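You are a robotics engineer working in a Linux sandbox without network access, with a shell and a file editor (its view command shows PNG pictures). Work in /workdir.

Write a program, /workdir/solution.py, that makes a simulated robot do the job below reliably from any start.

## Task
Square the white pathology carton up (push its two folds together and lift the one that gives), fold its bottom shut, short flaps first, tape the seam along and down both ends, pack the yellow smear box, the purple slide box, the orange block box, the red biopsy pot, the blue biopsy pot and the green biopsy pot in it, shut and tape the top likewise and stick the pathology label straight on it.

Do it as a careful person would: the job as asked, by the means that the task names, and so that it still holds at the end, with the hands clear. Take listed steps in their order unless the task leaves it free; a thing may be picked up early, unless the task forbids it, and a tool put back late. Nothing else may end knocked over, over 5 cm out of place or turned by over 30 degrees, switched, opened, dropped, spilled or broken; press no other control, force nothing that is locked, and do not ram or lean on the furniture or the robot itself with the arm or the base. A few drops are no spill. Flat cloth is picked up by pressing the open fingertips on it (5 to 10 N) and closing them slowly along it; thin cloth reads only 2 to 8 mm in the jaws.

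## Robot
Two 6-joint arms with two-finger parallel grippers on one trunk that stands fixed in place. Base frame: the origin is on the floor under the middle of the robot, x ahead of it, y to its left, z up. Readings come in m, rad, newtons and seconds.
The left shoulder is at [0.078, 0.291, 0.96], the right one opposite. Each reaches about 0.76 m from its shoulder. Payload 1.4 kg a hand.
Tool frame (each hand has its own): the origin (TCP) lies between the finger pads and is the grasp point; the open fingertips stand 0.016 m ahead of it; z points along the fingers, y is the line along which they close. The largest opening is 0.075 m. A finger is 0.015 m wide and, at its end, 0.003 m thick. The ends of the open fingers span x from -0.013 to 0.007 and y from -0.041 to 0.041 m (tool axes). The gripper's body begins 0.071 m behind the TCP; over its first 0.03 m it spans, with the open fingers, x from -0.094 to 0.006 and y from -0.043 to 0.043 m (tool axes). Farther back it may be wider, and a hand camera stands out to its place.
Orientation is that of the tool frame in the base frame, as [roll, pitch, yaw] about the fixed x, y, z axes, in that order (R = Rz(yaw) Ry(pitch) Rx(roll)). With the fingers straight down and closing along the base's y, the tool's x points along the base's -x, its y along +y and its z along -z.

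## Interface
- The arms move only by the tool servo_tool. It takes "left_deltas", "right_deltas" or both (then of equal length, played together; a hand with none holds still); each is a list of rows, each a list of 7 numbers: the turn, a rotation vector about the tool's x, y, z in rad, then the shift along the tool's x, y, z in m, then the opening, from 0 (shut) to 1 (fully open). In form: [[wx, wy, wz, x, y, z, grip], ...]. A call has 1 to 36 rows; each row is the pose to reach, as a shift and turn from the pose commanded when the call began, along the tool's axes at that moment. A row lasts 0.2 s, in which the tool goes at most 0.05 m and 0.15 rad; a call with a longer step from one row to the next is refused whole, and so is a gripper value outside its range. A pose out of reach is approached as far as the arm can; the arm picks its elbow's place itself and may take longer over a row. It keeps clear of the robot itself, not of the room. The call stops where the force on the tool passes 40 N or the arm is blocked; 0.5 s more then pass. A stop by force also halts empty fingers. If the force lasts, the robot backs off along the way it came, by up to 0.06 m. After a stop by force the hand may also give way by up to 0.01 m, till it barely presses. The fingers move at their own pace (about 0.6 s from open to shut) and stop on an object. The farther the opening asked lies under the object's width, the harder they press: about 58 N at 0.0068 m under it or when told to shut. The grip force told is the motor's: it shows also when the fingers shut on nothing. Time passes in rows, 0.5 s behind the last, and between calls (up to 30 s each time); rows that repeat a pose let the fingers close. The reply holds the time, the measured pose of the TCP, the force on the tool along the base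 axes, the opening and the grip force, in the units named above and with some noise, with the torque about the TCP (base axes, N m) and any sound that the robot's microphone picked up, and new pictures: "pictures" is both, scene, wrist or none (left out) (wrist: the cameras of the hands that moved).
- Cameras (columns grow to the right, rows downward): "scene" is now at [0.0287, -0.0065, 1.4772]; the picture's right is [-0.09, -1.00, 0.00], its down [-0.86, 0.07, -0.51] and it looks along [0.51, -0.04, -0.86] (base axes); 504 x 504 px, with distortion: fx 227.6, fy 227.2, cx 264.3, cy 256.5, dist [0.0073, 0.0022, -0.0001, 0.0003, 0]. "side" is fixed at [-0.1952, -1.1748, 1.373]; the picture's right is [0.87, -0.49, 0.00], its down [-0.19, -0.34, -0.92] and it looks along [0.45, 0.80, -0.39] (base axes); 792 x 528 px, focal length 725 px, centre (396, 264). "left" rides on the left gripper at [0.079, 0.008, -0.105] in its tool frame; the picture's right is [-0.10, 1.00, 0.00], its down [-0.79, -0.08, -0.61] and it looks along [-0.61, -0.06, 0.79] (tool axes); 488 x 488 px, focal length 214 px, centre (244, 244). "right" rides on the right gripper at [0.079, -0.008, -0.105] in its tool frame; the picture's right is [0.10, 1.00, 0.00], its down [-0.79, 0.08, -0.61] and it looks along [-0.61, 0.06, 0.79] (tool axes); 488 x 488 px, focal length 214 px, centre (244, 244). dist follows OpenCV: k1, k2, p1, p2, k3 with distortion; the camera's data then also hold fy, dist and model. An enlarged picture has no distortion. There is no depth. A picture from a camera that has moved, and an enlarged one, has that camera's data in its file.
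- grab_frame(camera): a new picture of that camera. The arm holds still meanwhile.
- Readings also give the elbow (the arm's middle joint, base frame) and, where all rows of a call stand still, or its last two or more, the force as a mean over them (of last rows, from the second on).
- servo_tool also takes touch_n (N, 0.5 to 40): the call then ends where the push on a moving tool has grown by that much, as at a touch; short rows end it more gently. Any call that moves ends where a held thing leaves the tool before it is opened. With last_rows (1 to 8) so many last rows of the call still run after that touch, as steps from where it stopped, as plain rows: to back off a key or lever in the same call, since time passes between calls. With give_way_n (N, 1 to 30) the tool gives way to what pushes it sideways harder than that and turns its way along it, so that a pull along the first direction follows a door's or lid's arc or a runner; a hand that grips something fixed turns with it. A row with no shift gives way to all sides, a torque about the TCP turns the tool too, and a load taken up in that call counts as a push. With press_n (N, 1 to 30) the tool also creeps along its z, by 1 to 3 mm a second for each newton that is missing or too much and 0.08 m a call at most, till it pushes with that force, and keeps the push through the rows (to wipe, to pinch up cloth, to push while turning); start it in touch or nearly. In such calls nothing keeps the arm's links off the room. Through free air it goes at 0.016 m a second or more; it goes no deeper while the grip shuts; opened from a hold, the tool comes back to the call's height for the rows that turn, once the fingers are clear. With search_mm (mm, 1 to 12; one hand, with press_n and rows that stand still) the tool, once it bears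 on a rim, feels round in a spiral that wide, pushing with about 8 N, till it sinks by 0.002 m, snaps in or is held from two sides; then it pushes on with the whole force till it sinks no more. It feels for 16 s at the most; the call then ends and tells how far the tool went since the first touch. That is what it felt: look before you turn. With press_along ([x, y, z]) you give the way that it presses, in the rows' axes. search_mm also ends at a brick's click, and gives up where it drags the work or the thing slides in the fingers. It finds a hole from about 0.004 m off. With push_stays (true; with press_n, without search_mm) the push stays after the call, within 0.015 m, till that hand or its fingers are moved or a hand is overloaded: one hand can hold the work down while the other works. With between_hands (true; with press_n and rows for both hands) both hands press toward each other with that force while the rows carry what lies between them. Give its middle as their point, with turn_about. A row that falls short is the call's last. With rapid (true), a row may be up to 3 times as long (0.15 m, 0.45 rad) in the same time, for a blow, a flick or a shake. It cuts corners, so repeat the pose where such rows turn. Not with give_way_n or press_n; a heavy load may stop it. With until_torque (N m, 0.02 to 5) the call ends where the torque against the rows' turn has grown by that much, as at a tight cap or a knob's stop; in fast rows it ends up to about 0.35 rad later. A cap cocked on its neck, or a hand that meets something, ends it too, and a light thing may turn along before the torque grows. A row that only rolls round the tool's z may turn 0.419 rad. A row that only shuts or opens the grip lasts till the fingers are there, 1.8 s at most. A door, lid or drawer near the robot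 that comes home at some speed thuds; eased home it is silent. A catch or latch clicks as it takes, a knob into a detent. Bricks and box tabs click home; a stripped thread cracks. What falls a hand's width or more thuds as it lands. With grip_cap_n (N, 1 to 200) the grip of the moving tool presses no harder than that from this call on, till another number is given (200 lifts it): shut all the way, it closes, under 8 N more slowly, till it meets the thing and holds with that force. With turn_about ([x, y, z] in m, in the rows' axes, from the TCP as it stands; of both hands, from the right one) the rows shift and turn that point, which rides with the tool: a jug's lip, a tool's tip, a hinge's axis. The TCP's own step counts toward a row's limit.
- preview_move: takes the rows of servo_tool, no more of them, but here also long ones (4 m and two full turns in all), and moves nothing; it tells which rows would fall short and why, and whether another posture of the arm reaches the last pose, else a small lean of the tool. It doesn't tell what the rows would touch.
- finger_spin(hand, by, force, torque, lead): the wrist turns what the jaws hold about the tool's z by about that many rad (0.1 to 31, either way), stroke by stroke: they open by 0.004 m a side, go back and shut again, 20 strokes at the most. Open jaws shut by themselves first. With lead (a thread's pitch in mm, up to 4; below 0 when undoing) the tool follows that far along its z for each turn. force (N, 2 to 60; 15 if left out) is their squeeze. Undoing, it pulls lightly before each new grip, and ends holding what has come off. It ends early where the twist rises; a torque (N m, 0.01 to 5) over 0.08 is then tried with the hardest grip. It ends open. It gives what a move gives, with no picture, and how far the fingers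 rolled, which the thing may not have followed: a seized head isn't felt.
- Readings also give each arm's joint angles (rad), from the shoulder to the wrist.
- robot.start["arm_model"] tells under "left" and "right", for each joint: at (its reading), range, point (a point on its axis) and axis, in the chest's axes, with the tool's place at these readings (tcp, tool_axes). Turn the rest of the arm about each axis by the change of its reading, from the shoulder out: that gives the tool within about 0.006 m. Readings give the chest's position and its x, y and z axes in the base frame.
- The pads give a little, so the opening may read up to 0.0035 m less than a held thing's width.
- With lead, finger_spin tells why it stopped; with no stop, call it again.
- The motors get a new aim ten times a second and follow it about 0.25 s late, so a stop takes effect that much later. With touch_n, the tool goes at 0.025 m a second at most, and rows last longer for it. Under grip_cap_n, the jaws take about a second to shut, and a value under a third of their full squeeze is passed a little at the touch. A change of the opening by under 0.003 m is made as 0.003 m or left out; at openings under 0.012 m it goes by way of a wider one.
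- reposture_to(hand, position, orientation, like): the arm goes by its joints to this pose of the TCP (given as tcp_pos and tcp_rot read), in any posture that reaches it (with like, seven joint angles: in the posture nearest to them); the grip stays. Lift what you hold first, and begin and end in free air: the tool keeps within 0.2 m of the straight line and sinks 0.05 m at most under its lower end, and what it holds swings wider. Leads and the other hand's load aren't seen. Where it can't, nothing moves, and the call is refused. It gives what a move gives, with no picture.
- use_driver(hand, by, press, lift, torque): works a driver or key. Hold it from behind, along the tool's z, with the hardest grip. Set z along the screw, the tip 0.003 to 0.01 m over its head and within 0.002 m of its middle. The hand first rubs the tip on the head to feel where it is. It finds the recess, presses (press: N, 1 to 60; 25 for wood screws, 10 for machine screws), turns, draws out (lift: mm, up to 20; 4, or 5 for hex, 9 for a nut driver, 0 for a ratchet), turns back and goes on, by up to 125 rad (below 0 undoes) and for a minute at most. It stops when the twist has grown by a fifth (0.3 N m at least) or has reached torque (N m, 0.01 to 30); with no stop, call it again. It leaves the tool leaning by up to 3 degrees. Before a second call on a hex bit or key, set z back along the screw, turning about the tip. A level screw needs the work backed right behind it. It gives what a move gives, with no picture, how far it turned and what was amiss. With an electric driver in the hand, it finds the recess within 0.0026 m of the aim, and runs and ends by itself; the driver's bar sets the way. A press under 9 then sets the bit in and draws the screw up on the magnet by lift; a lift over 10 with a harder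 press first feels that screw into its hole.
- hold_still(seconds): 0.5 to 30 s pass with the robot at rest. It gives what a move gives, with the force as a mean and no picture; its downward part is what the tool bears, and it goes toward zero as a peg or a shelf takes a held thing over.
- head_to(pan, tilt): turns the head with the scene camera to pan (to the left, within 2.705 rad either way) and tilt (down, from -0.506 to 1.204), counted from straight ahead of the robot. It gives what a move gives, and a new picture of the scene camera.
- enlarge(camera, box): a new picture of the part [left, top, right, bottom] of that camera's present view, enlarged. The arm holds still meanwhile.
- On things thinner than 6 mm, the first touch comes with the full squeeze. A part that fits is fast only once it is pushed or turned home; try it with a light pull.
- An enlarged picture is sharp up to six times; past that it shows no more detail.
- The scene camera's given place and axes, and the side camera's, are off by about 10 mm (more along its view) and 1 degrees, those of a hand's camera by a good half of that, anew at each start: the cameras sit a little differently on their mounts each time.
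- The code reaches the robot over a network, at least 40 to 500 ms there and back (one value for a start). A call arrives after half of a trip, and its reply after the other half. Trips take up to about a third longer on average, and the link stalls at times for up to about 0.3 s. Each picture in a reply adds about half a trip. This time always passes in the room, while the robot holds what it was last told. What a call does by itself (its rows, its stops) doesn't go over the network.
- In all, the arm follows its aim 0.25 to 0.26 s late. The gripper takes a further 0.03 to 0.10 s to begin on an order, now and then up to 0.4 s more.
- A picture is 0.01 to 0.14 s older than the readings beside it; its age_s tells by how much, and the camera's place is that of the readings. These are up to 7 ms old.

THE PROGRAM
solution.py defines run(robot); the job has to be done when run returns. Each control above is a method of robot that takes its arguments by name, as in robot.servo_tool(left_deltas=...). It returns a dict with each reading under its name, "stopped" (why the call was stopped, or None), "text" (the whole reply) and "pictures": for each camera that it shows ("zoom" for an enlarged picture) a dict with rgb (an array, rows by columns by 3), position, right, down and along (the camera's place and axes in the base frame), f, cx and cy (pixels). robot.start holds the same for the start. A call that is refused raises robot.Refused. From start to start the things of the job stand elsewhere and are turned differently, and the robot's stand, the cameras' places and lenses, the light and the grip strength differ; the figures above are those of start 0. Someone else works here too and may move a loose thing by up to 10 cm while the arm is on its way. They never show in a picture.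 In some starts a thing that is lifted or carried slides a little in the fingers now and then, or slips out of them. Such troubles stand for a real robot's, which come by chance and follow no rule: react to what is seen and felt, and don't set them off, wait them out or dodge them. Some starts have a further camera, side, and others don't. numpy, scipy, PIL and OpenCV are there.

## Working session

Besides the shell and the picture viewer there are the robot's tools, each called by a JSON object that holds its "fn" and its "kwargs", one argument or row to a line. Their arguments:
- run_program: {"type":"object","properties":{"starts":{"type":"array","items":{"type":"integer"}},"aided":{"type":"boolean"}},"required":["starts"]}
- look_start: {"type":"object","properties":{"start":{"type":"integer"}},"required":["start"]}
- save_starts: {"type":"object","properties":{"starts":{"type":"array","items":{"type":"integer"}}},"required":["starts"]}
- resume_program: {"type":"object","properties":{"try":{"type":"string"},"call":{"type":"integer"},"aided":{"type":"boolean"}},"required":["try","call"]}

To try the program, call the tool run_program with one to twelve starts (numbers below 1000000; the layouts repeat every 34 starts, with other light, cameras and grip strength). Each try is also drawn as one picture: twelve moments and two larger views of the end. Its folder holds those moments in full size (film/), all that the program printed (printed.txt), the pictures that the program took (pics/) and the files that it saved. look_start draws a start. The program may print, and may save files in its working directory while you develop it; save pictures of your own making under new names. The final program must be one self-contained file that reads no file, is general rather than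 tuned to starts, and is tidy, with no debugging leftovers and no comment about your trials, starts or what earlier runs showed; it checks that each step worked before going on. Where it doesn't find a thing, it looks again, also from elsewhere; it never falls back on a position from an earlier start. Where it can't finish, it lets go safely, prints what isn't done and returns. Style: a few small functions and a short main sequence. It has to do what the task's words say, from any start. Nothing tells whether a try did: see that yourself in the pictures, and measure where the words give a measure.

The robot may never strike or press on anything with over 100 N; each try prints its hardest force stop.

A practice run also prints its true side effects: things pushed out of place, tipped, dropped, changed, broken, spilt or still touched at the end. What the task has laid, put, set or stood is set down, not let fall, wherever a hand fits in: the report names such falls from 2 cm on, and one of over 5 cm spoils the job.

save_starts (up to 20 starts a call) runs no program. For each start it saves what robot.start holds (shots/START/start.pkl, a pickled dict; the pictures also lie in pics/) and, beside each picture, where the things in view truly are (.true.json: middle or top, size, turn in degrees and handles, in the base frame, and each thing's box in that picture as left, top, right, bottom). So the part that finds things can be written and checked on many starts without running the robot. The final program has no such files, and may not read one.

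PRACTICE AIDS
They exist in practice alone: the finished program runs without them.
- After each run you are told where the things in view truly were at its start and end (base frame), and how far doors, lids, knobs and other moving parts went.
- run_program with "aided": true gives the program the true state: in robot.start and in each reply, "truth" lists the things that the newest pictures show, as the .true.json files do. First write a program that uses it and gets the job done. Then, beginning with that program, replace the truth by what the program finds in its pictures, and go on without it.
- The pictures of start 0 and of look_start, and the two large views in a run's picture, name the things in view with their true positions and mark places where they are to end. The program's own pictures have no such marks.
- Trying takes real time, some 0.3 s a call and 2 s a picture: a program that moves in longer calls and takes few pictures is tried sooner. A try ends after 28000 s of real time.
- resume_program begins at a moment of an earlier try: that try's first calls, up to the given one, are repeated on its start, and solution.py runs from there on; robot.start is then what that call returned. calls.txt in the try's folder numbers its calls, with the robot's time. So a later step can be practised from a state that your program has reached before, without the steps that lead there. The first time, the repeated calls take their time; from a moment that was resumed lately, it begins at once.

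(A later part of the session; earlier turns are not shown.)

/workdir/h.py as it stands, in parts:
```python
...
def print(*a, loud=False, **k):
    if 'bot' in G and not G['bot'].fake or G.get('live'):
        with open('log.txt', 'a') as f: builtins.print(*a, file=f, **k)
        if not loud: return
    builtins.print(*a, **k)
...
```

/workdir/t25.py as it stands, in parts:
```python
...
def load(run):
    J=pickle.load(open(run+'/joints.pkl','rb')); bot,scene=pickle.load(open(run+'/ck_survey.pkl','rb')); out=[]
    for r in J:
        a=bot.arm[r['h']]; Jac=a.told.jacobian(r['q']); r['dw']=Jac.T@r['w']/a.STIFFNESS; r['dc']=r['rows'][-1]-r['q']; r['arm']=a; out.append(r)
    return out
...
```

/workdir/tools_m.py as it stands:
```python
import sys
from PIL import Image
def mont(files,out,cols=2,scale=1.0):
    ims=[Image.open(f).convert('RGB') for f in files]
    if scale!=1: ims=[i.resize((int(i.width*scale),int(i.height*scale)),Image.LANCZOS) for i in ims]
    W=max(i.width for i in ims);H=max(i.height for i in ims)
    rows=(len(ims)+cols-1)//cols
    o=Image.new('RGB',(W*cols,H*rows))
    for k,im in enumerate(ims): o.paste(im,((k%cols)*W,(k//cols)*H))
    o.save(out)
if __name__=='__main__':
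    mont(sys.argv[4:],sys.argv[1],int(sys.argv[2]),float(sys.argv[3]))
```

View /tmp/m.png

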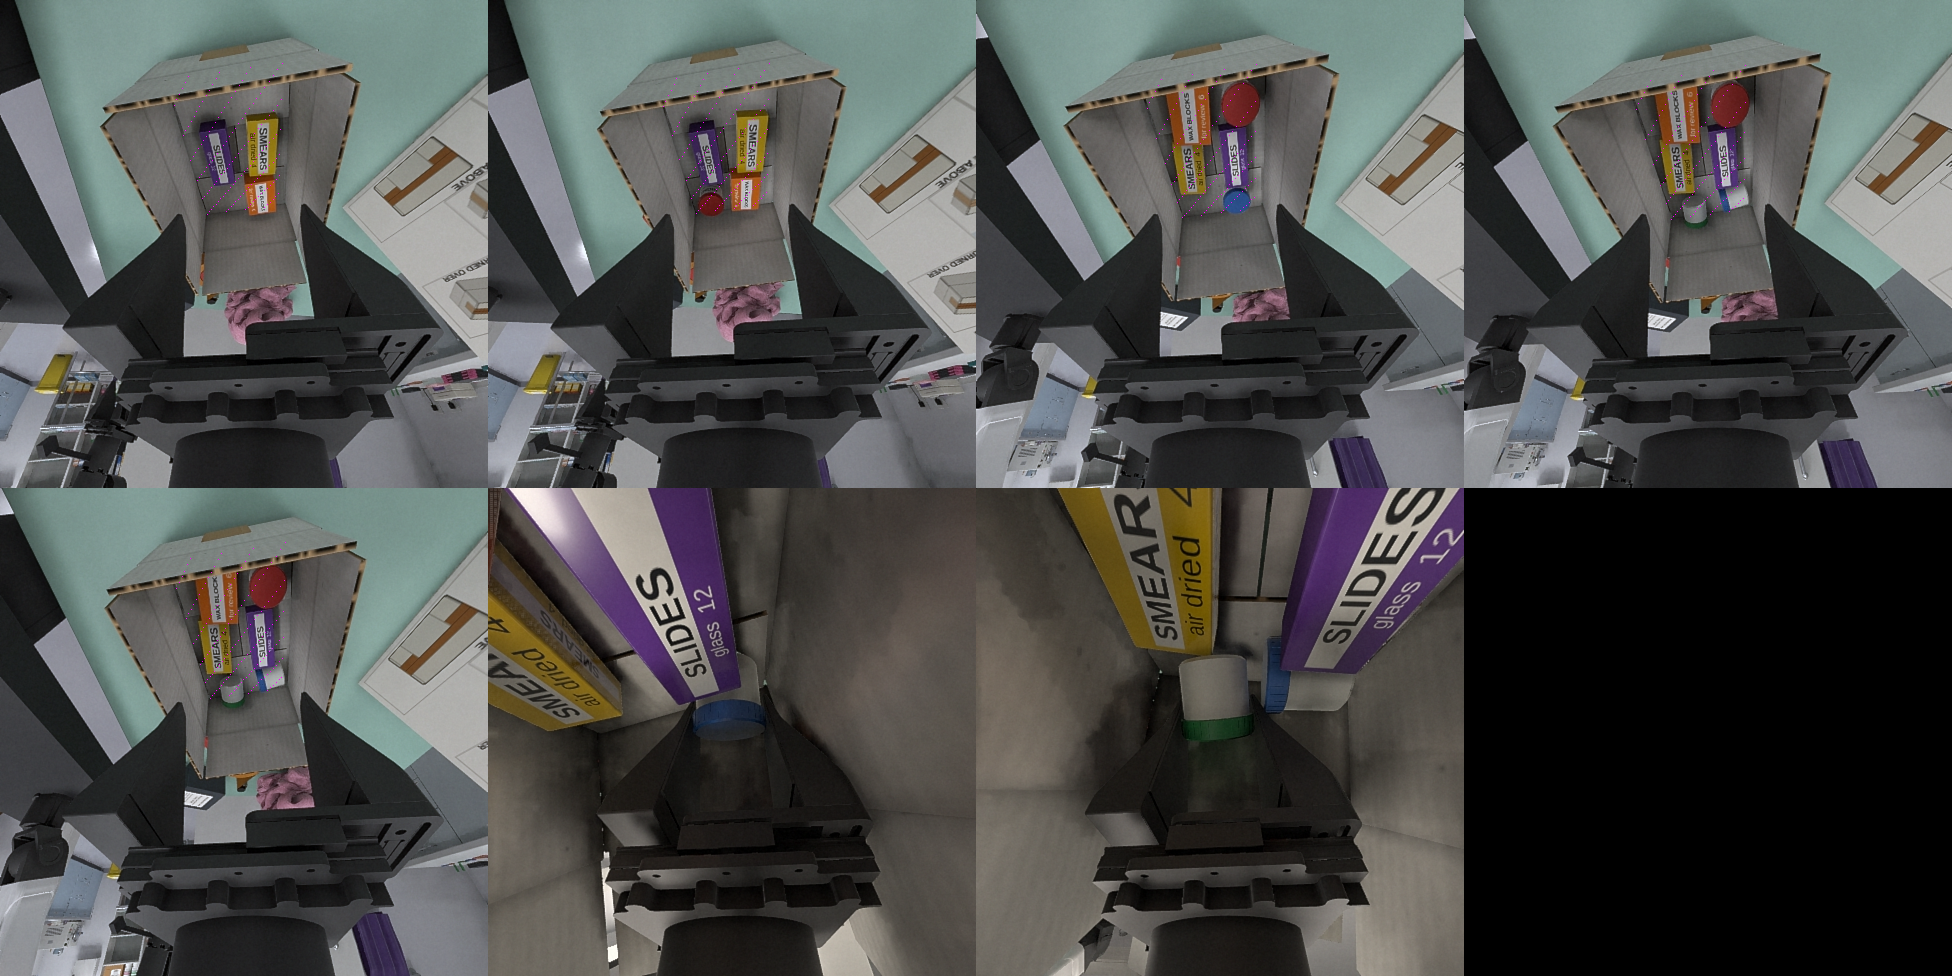

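```bash
cd /workdir && for d in runs/111_start* runs/110_start*; do echo $d; grep -E "inside" $d/log.txt | sed -E 's/^ +[0-9]+ low/low/; s/[0-9]+ inside [0-9]+ +//' | head -7 | awk '{print substr($0,1,190)}' | sed -n '4,6p'; done 2>/dev/null | head -100
```

```text
runs/111_start101
runs/111_start69
low l[1 2 -1]   yellow[36 -6 10]t3 purple[-32 0 15]t0 orange[32 -77 17]t0 red[-32 -66 21]t0
low l[2 3 1]   yellow[-34 4 10]t3 purple[35 -4 16]t0 orange[-28 75 18]t0 red[38 62 22]t0 blue[30 -63 22]t0
low l[3 3 0]   yellow[-32 2 10]t3 purple[37 -5 15]t0 orange[-28 73 17]t0 red[38 61 21]t0 blue[32 -64 21]t0 green[-32 -58 21]t0
runs/111_start71
   yellow[38 7 10]t3 purple[-28 -4 14]t3 orange[134 334 14]t0
low l[0 2 1]   yellow[40 6 10]t3 purple[-26 -6 14]t3 orange[35 -69 17]t0
low l[1 1 3]   yellow[37 9 10]t3 purple[-29 -2 14]t3 orange[32 -67 17]t0 red[-36 -66 21]t0
runs/111_start74
low l[1 -1 5]   yellow[37 -3 10]t3 purple[-31 3 15]t0 orange[34 -74 17]t0
low l[0 5 -3]   yellow[37 -3 10]t3 purple[-31 3 15]t0 orange[34 -74 17]t0 red[-33 -65 21]t0
low l[1 4 -4]   yellow[-36 6 10]t3 purple[31 -1 15]t0 orange[-34 78 17]t0 red[33 67 21]t0 blue[31 -62 21]t0
runs/111_start77
low l[2 -10 12]   yellow[34 -4 10]t3 purple[-31 5 14]t3 orange[25 -77 17]t0
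low l[-6 -6 -3]   yellow[38 -4 10]t3 purple[-30 4 14]t3 orange[23 -76 30]t58 red[-28 -63 22]t0
low l[1 0 3]   yellow[-36 0 9]t3 purple[33 -6 14]t3 orange[-7 72 23]t90 red[31 61 21]t0 blue[30 -67 21]t0
runs/111_start87
low l[12 3 13]   yellow[38 11 10]t3 purple[-27 5 14]t3 orange[23 -60 17]t0 red[-36 -68 21]t0
low l[0 4 -5]   yellow[-37 -11 10]t3 purple[28 -4 14]t3 orange[-21 59 17]t0 red[38 65 21]t0 blue[25 -64 21]t0
low l[13 -1 5]   yellow[-38 -8 10]t3 purple[28 -4 14]t3 orange[-21 62 17]t0 red[38 65 21]t0 blue[38 -67 20]t86 green[-27 -88 21]t86
runs/111_start88
low l[2 4 0]   yellow[37 -4 10]t3 purple[-25 -4 14]t3 orange[32 -75 17]t0 red[-29 -65 21]t0
low l[1 5 -2]   yellow[-37 2 10]t3 purple[26 3 14]t3 orange[-30 73 17]t0 red[30 65 21]t0 blue[37 -66 21]t0
low l[2 4 1]   yellow[-37 2 10]t3 purple[26 3 14]t3 orange[-30 73 17]t0 red[30 65 21]t0 blue[37 -66 21]t0 green[-32 -60 21]t0
runs/111_start89
   
   
runs/111_start91
low l[1 5 -3]   yellow[41 -5 10]t3 purple[-30 -7 14]t3 orange[37 -77 18]t0 red[-30 -68 22]t0
low l[1 6 -4]   yellow[-39 1 10]t3 purple[33 4 14]t3 orange[-34 73 18]t0 red[34 65 22]t0 blue[31 -60 22]t0
low l[3 2 -2]   yellow[-41 2 10]t3 purple[30 5 14]t3 orange[-37 75 17]t0 red[31 66 21]t0 blue[29 -59 21]t0 green[-32 -69 21]t0
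runs/111_start93
low l[13 -4 12]   yellow[38 -3 10]t3 purple[-30 6 14]t3 orange[28 -74 17]t0 red[-28 -57 21]t0
low l[3 3 0]   yellow[-41 2 10]t3 purple[28 -5 14]t3 orange[-29 74 17]t0 red[27 57 21]t0 blue[28 -67 21]t0
low l[2 4 -1]   yellow[-41 2 10]t3 purple[28 -5 14]t3 orange[-29 73 17]t0 red[27 57 21]t0 blue[29 -67 21]t0 green[-29 -71 21]t0
runs/111_start96
low l[2 3 1]   yellow[36 5 10]t3 purple[-32 -6 14]t3 orange[31 -69 17]t0 red[-35 -81 21]t0
low l[1 2 -1]   yellow[-37 -5 10]t3 purple[31 6 14]t3 orange[-33 69 17]t0 red[35 79 21]t0 blue[32 -68 21]t0
low l[3 3 0]   yellow[-37 -5 10]t3 purple[31 6 14]t3 orange[-33 69 17]t0 red[35 79 21]t0 blue[32 -68 21]t0 green[-35 -65 21]t0
runs/111_start99
low l[2 3 1]   yellow[40 -1 11]t0 purple[-28 -5 14]t3 orange[36 -75 17]t0 red[-29 -67 21]t0
low l[1 3 0]   yellow[-40 3 12]t0 purple[28 7 14]t3 orange[-36 76 18]t0 red[29 69 22]t0 blue[32 -62 22]t0
low l[2 4 -1]   yellow[-40 3 11]t0 purple[28 7 14]t3 orange[-36 76 17]t0 red[29 69 21]t0 blue[32 -62 21]t0 green[-27 -60 21]t0
runs/110_start39
low l[3 3 -3]   yellow[34 10 10]t3 purple[-36 6 14]t3 orange[28 -63 17]t0 red[-34 -65 21]t0
low l[4 4 0]   yellow[-33 -8 10]t3 purple[36 -4 14]t3 orange[-27 65 17]t0 red[34 68 21]t0 blue[32 -64 21]t0
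low l[3 6 -1]   yellow[-35 -7 10]t3 purple[34 -4 14]t3 orange[-30 65 18]t0 red[31 67 22]t0 blue[29 -65 22]t0 green[-31 -66 22]t0
runs/110_start40
runs/110_start43
runs/110_start49
low l[5 2 3]   yellow[38 5 10]t3 purple[-34 -3 15]t0 orange[32 -69 17]t0 red[-28 -68 21]t0
low l[4 1 4]   yellow[-37 -3 9]t3 purple[35 4 16]t0 orange[-32 70 18]t0 red[30 68 22]t0 blue[28 -65 22]t0
low l[4 2 2]   yellow[-37 -3 9]t3 purple[35 4 15]t0 orange[-33 70 17]t0 red[31 68 21]t0 blue[28 -64 21]t0 green[-32 -63 21]t0
runs/110_start54
low l[2 3 -1]   yellow[40 -1 10]t3 purple[-34 7 14]t3 orange[32 -73 17]t0 red[-31 -61 21]t0
low l[2 3 1]   yellow[-42 6 10]t3 purple[32 -2 14]t3 orange[-33 78 17]t0 red[30 66 21]t0 blue[29 -61 21]t0
low l[3 5 -2]   yellow[-42 6 10]t3 purple[32 -2 14]t3 orange[-33 77 17]t0 red[30 66 21]t0 blue[29 -62 21]t0 green[-30 -62 21]t0
runs/110_start55
runs/110_start57
runs/110_start59
low l[18 -9 25]   yellow[38 4 11]t0 purple[-30 -5 14]t3 orange[22 -67 17]t0 red[-24 -70 21]t0
low l[4 2 3]   yellow[-43 -6 11]t0 purple[27 3 14]t3 orange[-25 64 17]t0 red[22 66 21]t0 blue[26 -60 21]t0
low l[8 3 3]   yellow[-43 -8 11]t0 purple[27 1 14]t3 orange[-25 63 17]t0 red[22 65 21]t0 blue[32 -61 21]t0 green[-29 -71 21]t0
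runs/110_start60
low l[0 1 1]   yellow[36 -1 10]t3 purple[-35 0 15]t0 orange[34 -72 17]t0 red[-35 -67 21]t0
low l[1 2 1]   yellow[-37 5 10]t3 purple[34 4 15]t0 orange[-35 77 17]t0 red[35 71 21]t0 blue[32 -64 21]t0
low l[0 2 -1]   yellow[-37 6 10]t3 purple[34 4 16]t0 orange[-35 77 18]t0 red[35 72 22]t0 blue[32 -64 22]t0 green[-35 -65 22]t0
runs/110_start62
low l[0 1 0]   yellow[29 -3 10]t3 purple[-31 0 16]t0 orange[30 -75 18]t0 red[-33 -79 22]t0
low l[-1 5 -2]   yellow[-27 6 10]t3 purple[33 2 16]t0 orange[-29 77 18]t0 red[35 81 22]t0 blue[33 -67 22]t0
   yellow[-27 6 10]t3 purple[33 2 15]t0 orange[-29 77 17]t0 red[35 81 21]t0 blue[33 -67 21]t0 green[266 501 14]t180
runs/110_start66
low l[1 3 -1]   yellow[36 6 10]t3 purple[-33 7 14]t3 orange[31 -66 18]t0 red[-32 -65 22]t0
low l[2 3 0]   yellow[-39 -9 10]t3 purple[31 -9 14]t3 orange[-34 63 18]t0 red[30 62 22]t0 blue[31 -70 22]t0
low l[6 3 2]   yellow[-39 -4 10]t3 purple[30 -4 14]t3 orange[-34 69 18]t0 red[29 68 22]t0 blue[31 -65 22]t0 green[-29 -67 22]t0
runs/110_start67
```

```bash
cd /workdir && d=runs/111_start87; grep -E " (blue|green) " $d/trace.txt | grep -E "put_item" | cut -c1-170 | head -40; sed -n '/== red/,/== blue/p' $d/log.txt | cut -c1-260
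```

```text
884 blue put_item:1949 l[428 -45 1009]e[-1 2 22]F[0 0 0]w41 q[65 48 121 84 112 -54][0 -9 7 -7 1 0] 
886 blue put_item:1949 l[429 -48 1001]e[-1 -1 14]F[0 0 0]w41 q[65 52 117 88 111 -54][0 -4 3 -3 0 0] 
887 blue put_item:1949 l[429 -49 991]e[-1 -1 4]F[0 0 0]w41 q[65 55 116 89 111 -54][0 -2 2 -2 0 0] 
888 blue put_item:1949 l[431 -46 992]e[-4 0 2]F[0 0 0]w41 q[65 55 115 89 111 -54][0 -3 5 -4 0 0] 
889 blue put_item:1949 l[436 -46 1001]e[1 0 11]F[0 0 0]w41 q[64 55 113 90 111 -54][0 -3 2 -3 0 0] 
890 blue put_item:1949 l[434 -44 1003]e[0 1 13]F[0 0 0]w41 q[64 55 111 93 111 -54][0 -3 1 -1 1 0] 
891 blue put_item:1949 l[436 -46 994]e[1 -1 4]F[0 0 0]w41 q[64 58 109 94 111 -54][0 0 -1 1 0 0] 
892 blue put_item:1951 l[445 -58 850]e[9 -6 0]F[0 0 0]w41 q[64 69 153 34 107 -53][0 4 -7 3 0 -1] 
893 blue put_item:1952 l[434 -50 839]e[-2 1 -11]F[0 0 0]w41 q[63 67 159 31 106 -52][0 2 0 0 0 0] 
894 blue put_item:1951 l[458 -48 798]e[3 -1 -8]F[0 0 0]w41 q[64 75 166 8 116 -59][0 3 -3 1 0 0] 
895 blue put_item:1952 l[453 -44 794]e[-2 3 -12]F[0 0 0]w41 q[64 75 169 7 116 -59][0 2 0 0 0 -1] 
896 blue put_item:1953 l[468 -40 786]e[0 4 -5]F[0 0 0]w41 q[65 80 160 15 127 -63][-1 1 1 0 0 -1] 
898 blue put_item:1958 l[468 -40 784]e[0 5 -7]F[0 0 0]w51 q[65 80 160 15 127 -63][-1 1 0 0 0 -1] 
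899 blue put_item:1959 l[429 -42 980]e[-6 4 -10]F[0 0 0]w51 q[64 56 117 90 111 -55][0 -2 7 -3 0 -1] 
921 green put_item:1949 l[432 -45 1024]e[-3 3 37]F[0 0 0]w41 q[65 47 118 85 113 -53][0 -11 7 -6 1 0] 
923 green put_item:1949 l[431 -47 993]e[-3 0 7]F[0 0 0]w41 q[65 55 115 89 112 -53][0 -3 3 -2 0 0] 
924 green put_item:1949 l[435 -44 995]e[-5 1 6]F[0 0 0]w41 q[64 55 115 89 112 -53][0 -5 6 -4 0 -1] 
925 green put_item:1949 l[442 -47 1013]e[2 -1 23]F[0 0 0]w41 q[64 55 109 91 112 -52][0 -5 0 -2 0 0] 
926 green put_item:1949 l[439 -45 989]e[0 0 0]F[0 0 0]w41 q[64 59 109 93 111 -52][0 0 0 0 0 0] 
927 green put_item:1951 l[449 -56 848]e[8 -4 -1]F[0 0 0]w41 q[63 69 153 32 107 -51][0 3 -5 2 0 0] 
928 green put_item:1952 l[440 -48 839]e[-1 3 -10]F[0 0 0]w41 q[63 68 159 29 108 -50][0 2 1 -1 0 1] 
929 green put_item:1951 l[429 -70 822]e[7 -15 17]F[0 0 0]w41 q[62 75 159 20 92 -43][0 -1 -1 -6 -6 1] 
930 green put_item:1952 l[423 -64 800]e[1 -8 -5]F[0 0 0]w41 q[63 79 159 22 94 -45][0 3 -1 -3 -4 -1] 
931 green put_item:1953 l[422 -60 796]e[13 -1 5]F[0 0 0]w41 q[64 83 146 41 101 -45][-1 0 -2 -2 1 -1] 
933 green put_item:1958 l[409 -48 775]e[1 11 -15]F[0 0 0]w51 q[64 87 146 46 103 -45][-1 4 -2 4 3 -1] 
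934 green put_item:1959 l[437 -34 974]e[-3 11 -16]F[0 0 0]w51 q[63 59 113 93 115 -53][0 0 5 0 3 0] 
== red 814
   way 7 left [1, 1, 48]

== swap 838
   way 7 right [-1, -1, 48]

== shift 861
   grasp blu 0.015 tilt 0 pitch 36   fit 131 close 0.87/64 [416 451 -3 -3] 
   fit 132 close 0.89/38 [409 365 -3 -3] 
   grasp blu 0.015 tilt 0 pitch 36   grasp blu 0.015 tilt 0 pitch 36   down [ 5.131  0.499 -2.162] 64.0
   133 gripped r[11 -1 -41]   fit 135 close 0.91/337 [421 18 12 4] 
   136 low l[0 4 -5]   138 inside 75   yellow[-37 -11 10]t3 purple[28 -4 14]t3 orange[-21 59 17]t0 red[38 65 21]t0 blue[25 -64 21]t0

== blue 904
```

```bash
cd /workdir && for x in "111_start93 red" "110_start59 red" "111_start87 red" "111_start77 orange" "111_start77 red"; do set -- $x; d=runs/$1; echo $x; grep -E " $2 put_item" $d/trace.txt | tail -8 | cut -c1-150; grep -E "grasp ${2:0:3}" $d/log.txt | tail -1 | cut -c1-200; grep -B1 -E "^== $2" $d/log.txt | cut -c1-60;  grep -B2 -E "^== $2" $d/log.txt | head -1 | cut -c1-100; done
```

```text
111_start93 red
652 red put_item:1949 l[459 -55 989]e[1 0 1]F[0 0 0]w41 q[65 64 100 92 109 -71][0 0 -1 1 -1 0] 
653 red put_item:1951 l[455 -64 846]e[-4 -2 -1]F[0 0 0]w41 q[65 69 153 26 104 -67][1 0 1 0 0 1] 
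654 red put_item:1952 l[460 -64 850]e[1 -2 2]F[0 0 0]w41 q[64 69 152 26 103 -69][0 0 -1 0 -1 -1] 
655 red put_item:1951 l[447 -72 819]e[8 -7 16]F[0 0 0]w41 q[63 76 154 19 93 -63][0 -2 0 -3 -2 0] 
656 red put_item:1952 l[439 -69 801]e[-1 -4 -2]F[0 0 0]w41 q[64 80 154 20 94 -62][0 1 0 -2 -1 0] 
657 red put_item:1953 l[439 -71 801]e[13 -4 12]F[0 0 0]w41 q[65 84 142 35 97 -63][-1 -1 -1 -3 -1 0] 
659 red put_item:1958 l[438 -73 802]e[11 -6 13]F[0 0 0]w51 q[66 84 141 36 97 -63][-1 -1 -1 -3 -1 0] 
660 red put_item:1959 l[459 -52 976]e[1 4 -11]F[0 0 0]w51 q[65 65 101 92 111 -71][0 2 0 1 1 -1] 
   grasp red 0.015 tilt 0 pitch 37   grasp red 0.015 tilt 0 pitch 37   down [ 2.4   -0.165  5.231] 64.0

== red 665
   114 low l[13 -4 12]   116 inside 84   yellow[38 -3 10]t3 purple[-30 6 14]t3 orange[28 -74 17]t0 r
110_start59 red
691 red put_item:1913 l[462 -88 980]e[-1 1 -6]F[0 0 0]w40 q[69 82 71 104 109 -72][0 0 1 0 0 0] 
692 red put_item:1915 l[463 -100 849]e[-1 -3 2]F[0 0 0]w40 q[69 81 132 36 102 -69][0 0 -1 1 -1 0] 
693 red put_item:1916 l[463 -96 846]e[0 1 -1]F[0 0 0]w40 q[69 80 133 36 104 -69][0 0 0 0 1 0] 
694 red put_item:1915 l[450 -102 814]e[6 -4 12]F[0 0 0]w40 q[68 88 135 30 93 -64][0 -2 1 -3 -1 0] 
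695 red put_item:1916 l[449 -104 814]e[5 -6 11]F[0 0 0]w40 q[68 89 132 33 93 -63][0 -1 -2 0 -1 1] 
696 red put_item:1917 l[449 -108 813]e[18 -9 25]F[0 0 0]w40 q[69 95 117 48 94 -64][-2 -2 -3 -2 -3 0] 
698 red put_item:1922 l[446 -106 803]e[16 -7 15]F[0 0 0]w51 q[70 97 117 49 96 -64][-1 -1 -4 -2 -1 -1] 
699 red put_item:1923 l[464 -86 975]e[1 3 -12]F[0 0 0]w51 q[69 83 72 103 110 -73][0 1 2 -1 1 -1] 
   grasp red 0.015 tilt 0 pitch 37   grasp red 0.015 tilt 0 pitch 37   down [-0.157 -1.917  2.202] 64.0

== red 704
   131 low l[18 -9 25]   133 inside 54   yellow[38 4 11]t0 purple[-30 -5 14]t3 orange[22 -67 17]t0 r
111_start87 red
801 red put_item:1949 l[457 -67 999]e[0 0 10]F[0 0 0]w41 q[67 65 97 90 123 -33][0 -2 0 0 0 0] 
802 red put_item:1951 l[471 -81 856]e[11 -7 7]F[0 0 0]w41 q[67 74 145 25 120 -31][0 2 -6 2 0 1] 
803 red put_item:1952 l[461 -73 842]e[1 1 -8]F[0 0 0]w41 q[67 73 150 24 119 -32][0 2 -1 1 0 -1] 
804 red put_item:1951 l[450 -84 804]e[9 -2 -2]F[0 0 0]w41 q[66 83 152 14 109 -23][-1 2 -3 -1 0 0] 
805 red put_item:1952 l[443 -81 805]e[2 0 0]F[0 0 0]w41 q[66 80 155 14 109 -23][0 0 1 -1 0 0] 
806 red put_item:1953 l[441 -83 804]e[12 3 13]F[0 0 0]w41 q[67 86 140 33 109 -22][-2 -2 -1 1 0 0] 
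808 red put_item:1958 l[440 -86 805]e[11 0 14]F[0 0 0]w51 q[67 87 139 34 109 -22][-1 -1 -2 1 0 1] 
809 red put_item:1959 l[450 -60 982]e[-6 8 -7]F[0 0 0]w51 q[67 64 104 89 124 -34][0 -3 6 -1 1 0] 
   grasp red 0.015 tilt 0 pitch 37   grasp red 0.015 tilt 0 pitch 37   down [ 2.201 -0.106  0.779] 64.0

== red 814
   120 low l[12 3 13]   122 inside 74   yellow[38 11 10]t3 purple[-27 5 14]t3 orange[23 -60 17]t0 re
111_start77 orange
929 orange put_item:1949 l[448 -82 982]e[-2 -2 0]F[0 0 0]w46 q[75 69 96 81 134 -46][0 -1 1 -1 -1 0] 
930 orange put_item:1951 l[451 -93 835]e[-3 -5 -7]F[0 0 0]w46 q[75 76 148 13 131 -43][1 3 -2 1 0 0] 
931 orange put_item:1952 l[457 -91 841]e[3 -3 -2]F[0 0 0]w46 q[74 75 149 11 130 -44][0 1 -1 -1 -1 -1] 
932 orange put_item:1951 l[473 -82 797]e[2 -1 -1]F[0 0 0]w46 q[75 82 158 -8 142 -52][0 1 0 -1 0 1] 
933 orange put_item:1952 l[472 -82 798]e[1 -1 -1]F[0 0 0]w46 q[76 82 158 -8 143 -53][0 0 0 -1 1 0] 
934 orange put_item:1953 l[485 -85 789]e[2 -10 12]F[0 0 0]w46 q[77 89 147 -1 150 -56][0 -2 0 -3 -3 1] 
936 orange put_item:1958 l[484 -77 776]e[1 -1 -1]F[0 0 0]w55 q[77 90 147 1 153 -57][0 0 0 -1 1 0] 
937 orange put_item:1959 l[451 -81 983]e[1 -2 1]F[0 0 0]w55 q[75 70 95 82 135 -47][0 0 0 -1 0 -1] 
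   grasp ora 0.012 tilt 0 pitch 28   grasp ora 0.012 tilt 0 pitch 28   down [-0.68   0.152 -2.258] 68.0

== orange 941
   148 low l[2 -10 12]   150 inside 78   yellow[34 -4 10]t3 purple[-31 5 14]t3 orange[25 -77 17]t0
111_start77 red
966 red put_item:1949 l[460 -90 986]e[0 1 0]F[0 0 0]w40 q[75 79 76 91 136 -45][0 0 0 1 1 0] 
967 red put_item:1951 l[469 -108 846]e[6 -11 -1]F[0 0 0]w40 q[75 83 131 24 131 -42][1 5 -8 3 0 1] 
968 red put_item:1952 l[462 -97 833]e[-2 0 -14]F[0 0 0]w40 q[75 82 137 22 133 -43][0 3 -1 1 1 0] 
969 red put_item:1951 l[450 -110 806]e[5 -5 3]F[0 0 0]w40 q[75 88 141 10 122 -34][0 0 -1 -2 1 0] 
970 red put_item:1952 l[448 -110 808]e[3 -5 5]F[0 0 0]w40 q[74 87 141 10 121 -34][0 0 -1 -2 -1 0] 
971 red put_item:1953 l[427 -115 785]e[-6 -6 -3]F[0 0 0]w40 q[76 96 129 27 116 -32][0 1 2 -4 -4 2] 
973 red put_item:1958 l[425 -112 780]e[-8 -2 -8]F[0 0 0]w51 q[76 97 129 28 117 -32][0 1 2 -2 -4 2] 
974 red put_item:1959 l[455 -85 974]e[-5 6 -12]F[0 0 0]w51 q[75 78 82 90 135 -45][0 -1 6 -1 0 -1] 
   grasp red 0.015 tilt 0 pitch 37   grasp red 0.015 tilt 0 pitch 37   down [-1.46  -1.097 -2.043] 64.0

== red 979
   156 low l[-6 -6 -3]   158 inside 71   yellow[38 -4 10]t3 purple[-30 4 14]t3 orange[23 -76 30]t58 
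```

```bash
cd /workdir && python tools_m.py /tmp/m.png 4 0.9 runs/111_start93/p114_low.png runs/110_start59/p131_low.png runs/111_start87/p120_low.png runs/111_start77/p148_low.png runs/111_start77/p150_inside.png runs/111_start77/p156_low.png runs/111_start77/p158_inside.png runs/111_start93/p113_fit_close.png
```

```text
(no output)
```

View /tmp/m.png

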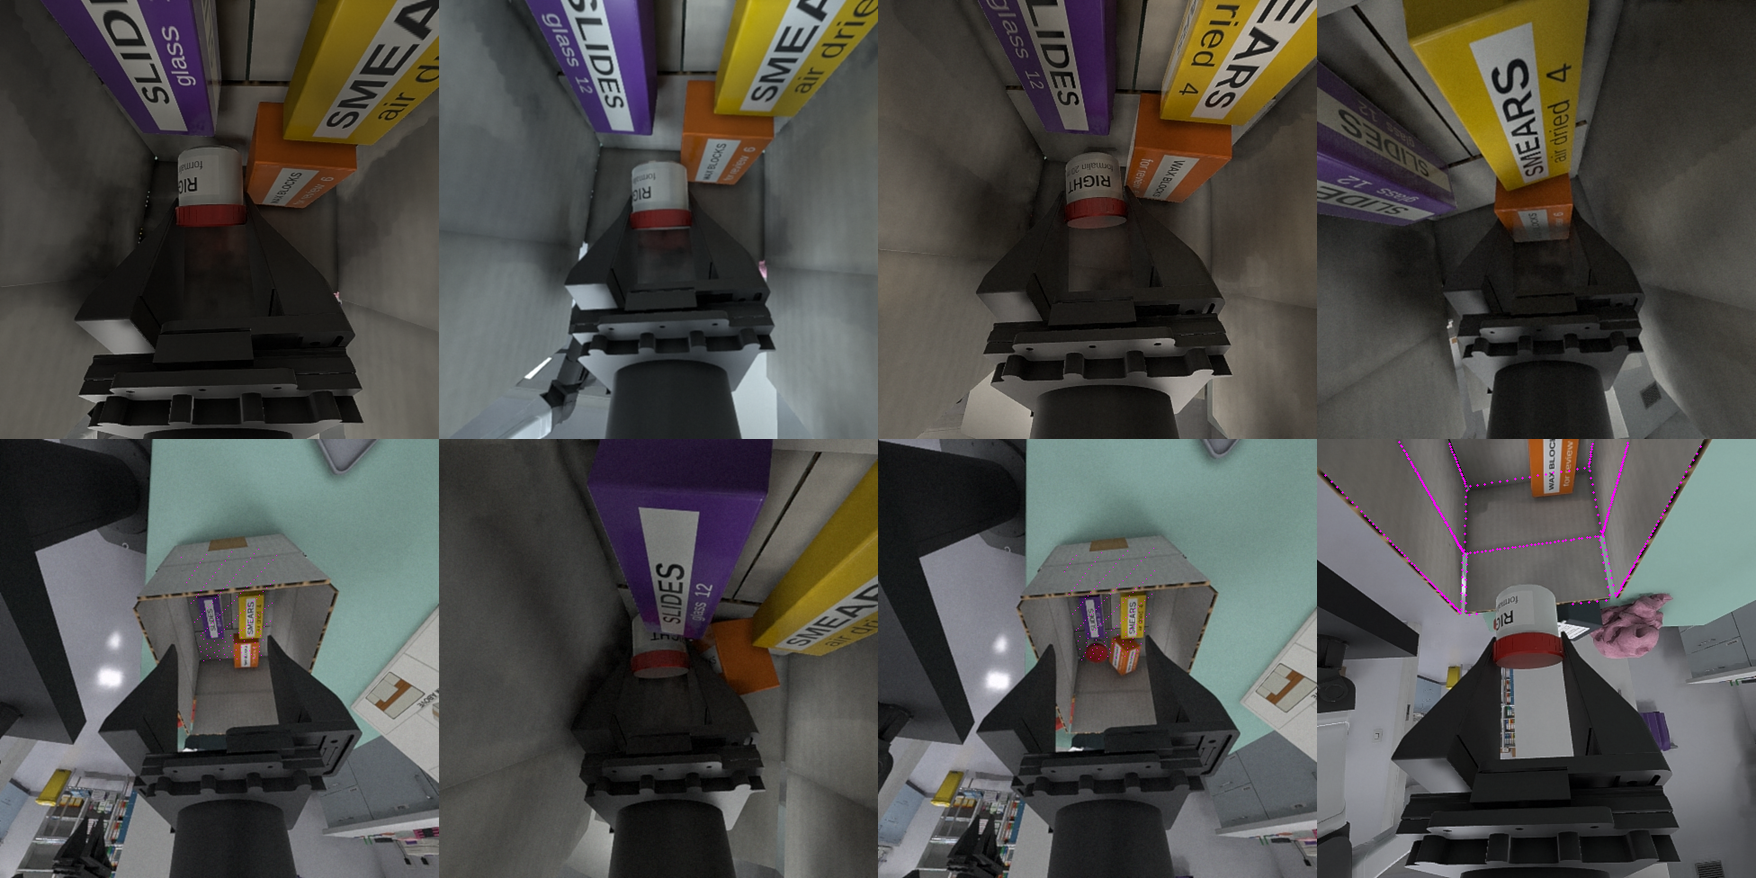

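```bash
cd /workdir && d=runs/111_start89; sed -n '/== stand2/,$p' $d/log.txt | head -12 | cut -c1-330; grep " yellow " $d/trace.txt | head -42 | cut -c1-150; ls $d | grep -E "gripped|close" | grep png | tail -14 | head -6
```

```text
== stand2 514
   grasp yel -0.014 tilt 6 pitch 32   fit 78 close 1.00/116 [608 380 -57 -5] 
   fit 79 close 0.96/114 [533 337 -64 -4] 
   grasp yel -0.009 tilt -6 pitch 6   grasp yel -0.009 tilt -6 pitch 6   down [-1.528 -1.796  0.545] 57.469
   80 gripped l[-5 -2 -1]   NOTE 528 yellow ['stopped in row 5 (left hand): the held thing left the tool; the commanded pose is now the measured one']
   RETRY 528 yellow pack:1977 take_ite:1934 stopped in row 5 (left hand): the held thing left the tool; 
   SOUND 544 yellow crack
   82 inside 0   yellow[245 332 8]t0
   grasp yel -0.014 tilt 6 pitch 32   fit 83 close 0.87/112 [610 382 -57 -18] 
   fit 84 close 0.95/115 [532 337 -63 -4] 
   grasp yel -0.016 tilt -6 pitch 6   grasp yel -0.016 tilt -6 pitch 6   down [-1.658  1.402 13.079] 51.501
   RETRY 559 yellow pack:1977 take_ite:1925 grip_ite:1906 the fingers do not get down beside the yellow smear box
515 yellow grip_ite:1902 l[616 373 821]e[-12 19 9]F[0 0 0]w54 q[-19 115 69 100 113 -106][-3 -4 5 1 2 7] 
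516 yellow grip_ite:1902 l[630 352 814]e[1 -2 2]F[0 0 0]w54 q[-15 119 64 98 111 -114][0 0 0 0 -1 0] 
518 yellow grip_ite:1902 l[571 367 857]e[-21 -38 51]F[0 0 0]w58 q[-21 112 60 123 139 52][2 -4 -10 4 -23 -137] 
519 yellow grip_ite:1902 l[588 404 803]e[-4 -1 -4]F[0 0 0]w58 q[-23 116 73 118 163 187][0 -1 3 -1 1 -2] 
520 yellow grip_ite:1902 l[593 404 807]e[1 0 0]F[0 0 0]w58 q[-23 117 69 119 162 190][0 1 -1 1 -1 1] 
521 yellow grip_ite:1902 l[593 406 808]e[1 1 2]F[0 0 0]w58 q[-23 116 69 119 163 190][0 0 -1 0 1 0] 
522 yellow grip_ite:1902 l[591 403 804]e[-1 -2 -3]F[0 0 0]w58 q[-23 116 72 118 161 189][0 0 2 -1 -1 0] 
523 yellow grip_ite:1903 l[591 403 757]e[-2 -2 1]F[0 0 0]w58 q[-23 121 80 105 161 189][0 0 0 1 -1 0] 
524 yellow grip_ite:1907 l[591 404 757]e[-2 -1 0]F[0 0 0]w58 q[-23 121 80 105 162 189][0 0 -1 1 -1 0] 
525 yellow grip_ite:1907 l[591 404 757]e[-2 -1 0]F[0 0 0]w58 q[-23 121 80 105 162 189][0 0 0 1 0 0] 
526 yellow grip_ite:1908 l[588 403 756]e[-5 -2 -1]F[0 0 0]w41 q[-23 121 81 105 161 190][0 0 1 1 -1 0] 
528 yellow take_ite:1934 l[595 407 802]e[2 3 -15]F[0 0 0]w39 q[-23 116 73 114 163 190][0 0 7 -8 1 1] 
529 yellow withdraw:1224 l[595 407 829]e[1 0 -8]F[0 0 0]w39 q[-23 116 62 126 163 190][0 1 1 -2 0 0] 
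530 yellow withdraw:1224 l[597 408 877]e[3 0 5]F[0 0 0]w39 q[-23 109 58 132 163 190][0 0 -2 0 0 0] 
531 yellow withdraw:1224 l[599 407 914]e[5 0 7]F[0 0 0]w39 q[-23 102 58 133 163 191][0 -1 -1 -1 0 0] 
532 yellow withdraw:1224 l[598 407 953]e[4 0 11]F[0 0 0]w39 q[-23 94 59 134 162 192][0 -1 -1 -1 -1 1] 
533 yellow withdraw:1221 r[248 -563 999]e[0 0 0]F[0 0 0]w45 q[-99 9 163 114 158 -6][0 0 0 0 0 0] 
534 yellow withdraw:1224 r[246 -561 1023]e[2 -2 1]F[0 0 0]w45 q[-99 8 154 122 158 -6][0 0 0 -1 0 0] 
535 yellow withdraw:1224 r[244 -558 1047]e[2 -2 2]F[0 0 0]w45 q[-99 8 144 131 158 -6][0 -1 0 -1 0 0] 
536 yellow withdraw:1224 r[241 -554 1070]e[2 -3 1]F[0 0 0]w45 q[-99 10 133 141 158 -6][0 0 0 -1 0 0] 
537 yellow withdraw:1225 r[249 -568 1000]e[-1 2 0]F[0 0 0]w45 q[-99 11 161 114 158 -7][0 0 0 1 0 0] 
538 yellow put_down:1207 l[591 402 935]e[-5 0 -11]F[0 0 0]w39 q[-23 97 60 137 164 191][0 2 0 2 1 0] 
539 yellow put_down:1207 l[593 401 937]e[-3 -2 -8]F[0 0 0]w39 q[-23 97 58 137 163 191][0 2 -1 2 0 0] 
540 yellow put_down:1207 l[593 399 793]e[-1 -1 -3]F[0 0 0]w39 q[-23 118 74 114 162 189][0 1 0 0 0 0] 
541 yellow put_down:1208 l[594 399 792]e[-1 -1 -4]F[0 0 0]w39 q[-23 118 75 113 162 189][0 0 1 -1 0 0] 
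542 yellow put_down:1208 l[599 403 802]e[4 3 6]F[0 0 0]w39 q[-23 118 70 115 163 189][0 1 -4 2 1 -1] 
543 yellow put_down:1209 l[596 404 778]e[1 3 14]F[0 0 0]w39 q[-23 119 79 107 164 189][0 -2 -1 2 1 -1] 
544 yellow put_down:1211 l[601 405 839]e[6 5 19]F[0 0 0]w66 q[-23 114 64 123 164 188][0 -2 -3 1 1 -1] crack
545 yellow withdraw:1229 l[595 401 817]e[0 0 -3]F[0 0 0]w66 q[-23 118 65 124 162 190][0 2 -2 1 0 1] 
546 yellow withdraw:1229 l[252 568 1000]e[2 -2 0]F[0 0 0]w66 q[-92 16 156 116 158 3][0 0 0 0 0 1] 
549 yellow lies_ins:1967 l[459 165 965]e[32 96 8]F[0 0 0]w74 q[35 64 100 138 148 -66][-24 -8 11 -6 1 13] 
550 yellow lies_ins:1967 l[427 64 956]e[-1 -5 -1]F[0 0 0]w74 q[60 74 88 143 147 -79][1 1 -1 0 0 0] 
552 yellow grip_ite:1902 l[628 354 808]e[-1 0 -4]F[0 0 0]w54 q[-15 122 62 100 113 -113][0 2 -3 2 1 1] 
554 yellow grip_ite:1902 l[573 370 850]e[-21 -37 56]F[0 0 0]w52 q[-21 112 62 120 140 55][2 -7 -8 4 -22 -135] 
555 yellow grip_ite:1902 l[591 407 789]e[-3 1 -5]F[0 0 0]w52 q[-23 121 68 118 163 187][0 2 -2 2 1 -2] 
556 yellow grip_ite:1902 l[595 406 791]e[1 0 -2]F[0 0 0]w52 q[-23 119 71 115 162 191][0 0 1 -1 0 2] 
557 yellow grip_ite:1902 l[595 405 793]e[1 -1 0]F[0 0 0]w52 q[-23 119 71 115 161 189][0 0 1 -1 -1 0] 
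558 yellow grip_ite:1902 l[594 408 791]e[0 2 -2]F[0 0 0]w52 q[-23 119 71 115 163 189][0 0 1 -1 1 -1] 
559 yellow grip_ite:1903 l[593 408 757]e[-2 1 13]F[0 0 0]w52 q[-23 123 77 106 163 189][0 -2 -1 3 1 -1] 
560 yellow withdraw:1221 l[593 407 758]e[1 -1 1]F[0 0 0]w52 q[-23 123 76 106 163 189][0 0 -1 1 0 0] 
561 yellow withdraw:1224 l[598 406 791]e[7 0 11]F[0 0 0]w52 q[-23 117 76 110 163 190][0 -2 0 -1 0 1] 
562 yellow withdraw:1224 l[591 404 803]e[1 -1 -1]F[0 0 0]w52 q[-23 115 74 116 163 190][0 0 1 -1 0 1] 
p057_fit_close.png
p078_fit_close.png
p079_fit_close.png
p080_gripped.png
p083_fit_close.png
p084_fit_close.png
```

```bash
cd /workdir && d=runs/111_start89; python tools_m.py /tmp/m.png 3 1.2 $d/p078_fit_close.png $d/p080_gripped.png $d/p083_fit_close.png; python - <<'E'
import pickle,glob
for f in ['p080_gripped','p083_fit_close']:
    d=pickle.load(open(f'/workdir/runs/111_start89/{f}.pkl','rb'))
    print(f,[v for k,v in d['truth'].items() if 'yellow' in k])
E
grep -n "" $d/calls.txt | sed -n '526,546p' | cut -c1-200
```

```text
p080_gripped [{'name': 'yellow smear box', 'centre': [0.609, 0.374, 0.755], 'size': [0.08, 0.04, 0.022], 'yaw': 125.0, 'tilt': 0, 'foot_top_z': [0.744, 0.766]}]
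p083_fit_close [{'name': 'yellow smear box', 'centre': [0.614, 0.385, 0.755], 'size': [0.08, 0.04, 0.022], 'yaw': 122.0, 'tilt': 0, 'foot_top_z': [0.744, 0.766]}]
526:526 886.1 s servo_tool
527:527 886.4 s enlarge
528:528 889.1 s servo_tool
529:529 890.4 s servo_tool
530:530 891.9 s servo_tool
531:531 893.2 s servo_tool
532:532 894.6 s servo_tool
533:533 896.1 s servo_tool
534:534 897.2 s servo_tool
535:535 898.4 s servo_tool
536:536 899.5 s servo_tool
537:537 901.1 s servo_tool
538:538 902.2 s servo_tool
539:539 903.4 s servo_tool
540:540 905.9 s servo_tool
541:541 907.1 s servo_tool
542:542 908.4 s servo_tool
543:543 910.2 s servo_tool
544:544 912.7 s servo_tool
545:545 913.8 s servo_tool
546:546 917.0 s servo_tool
```

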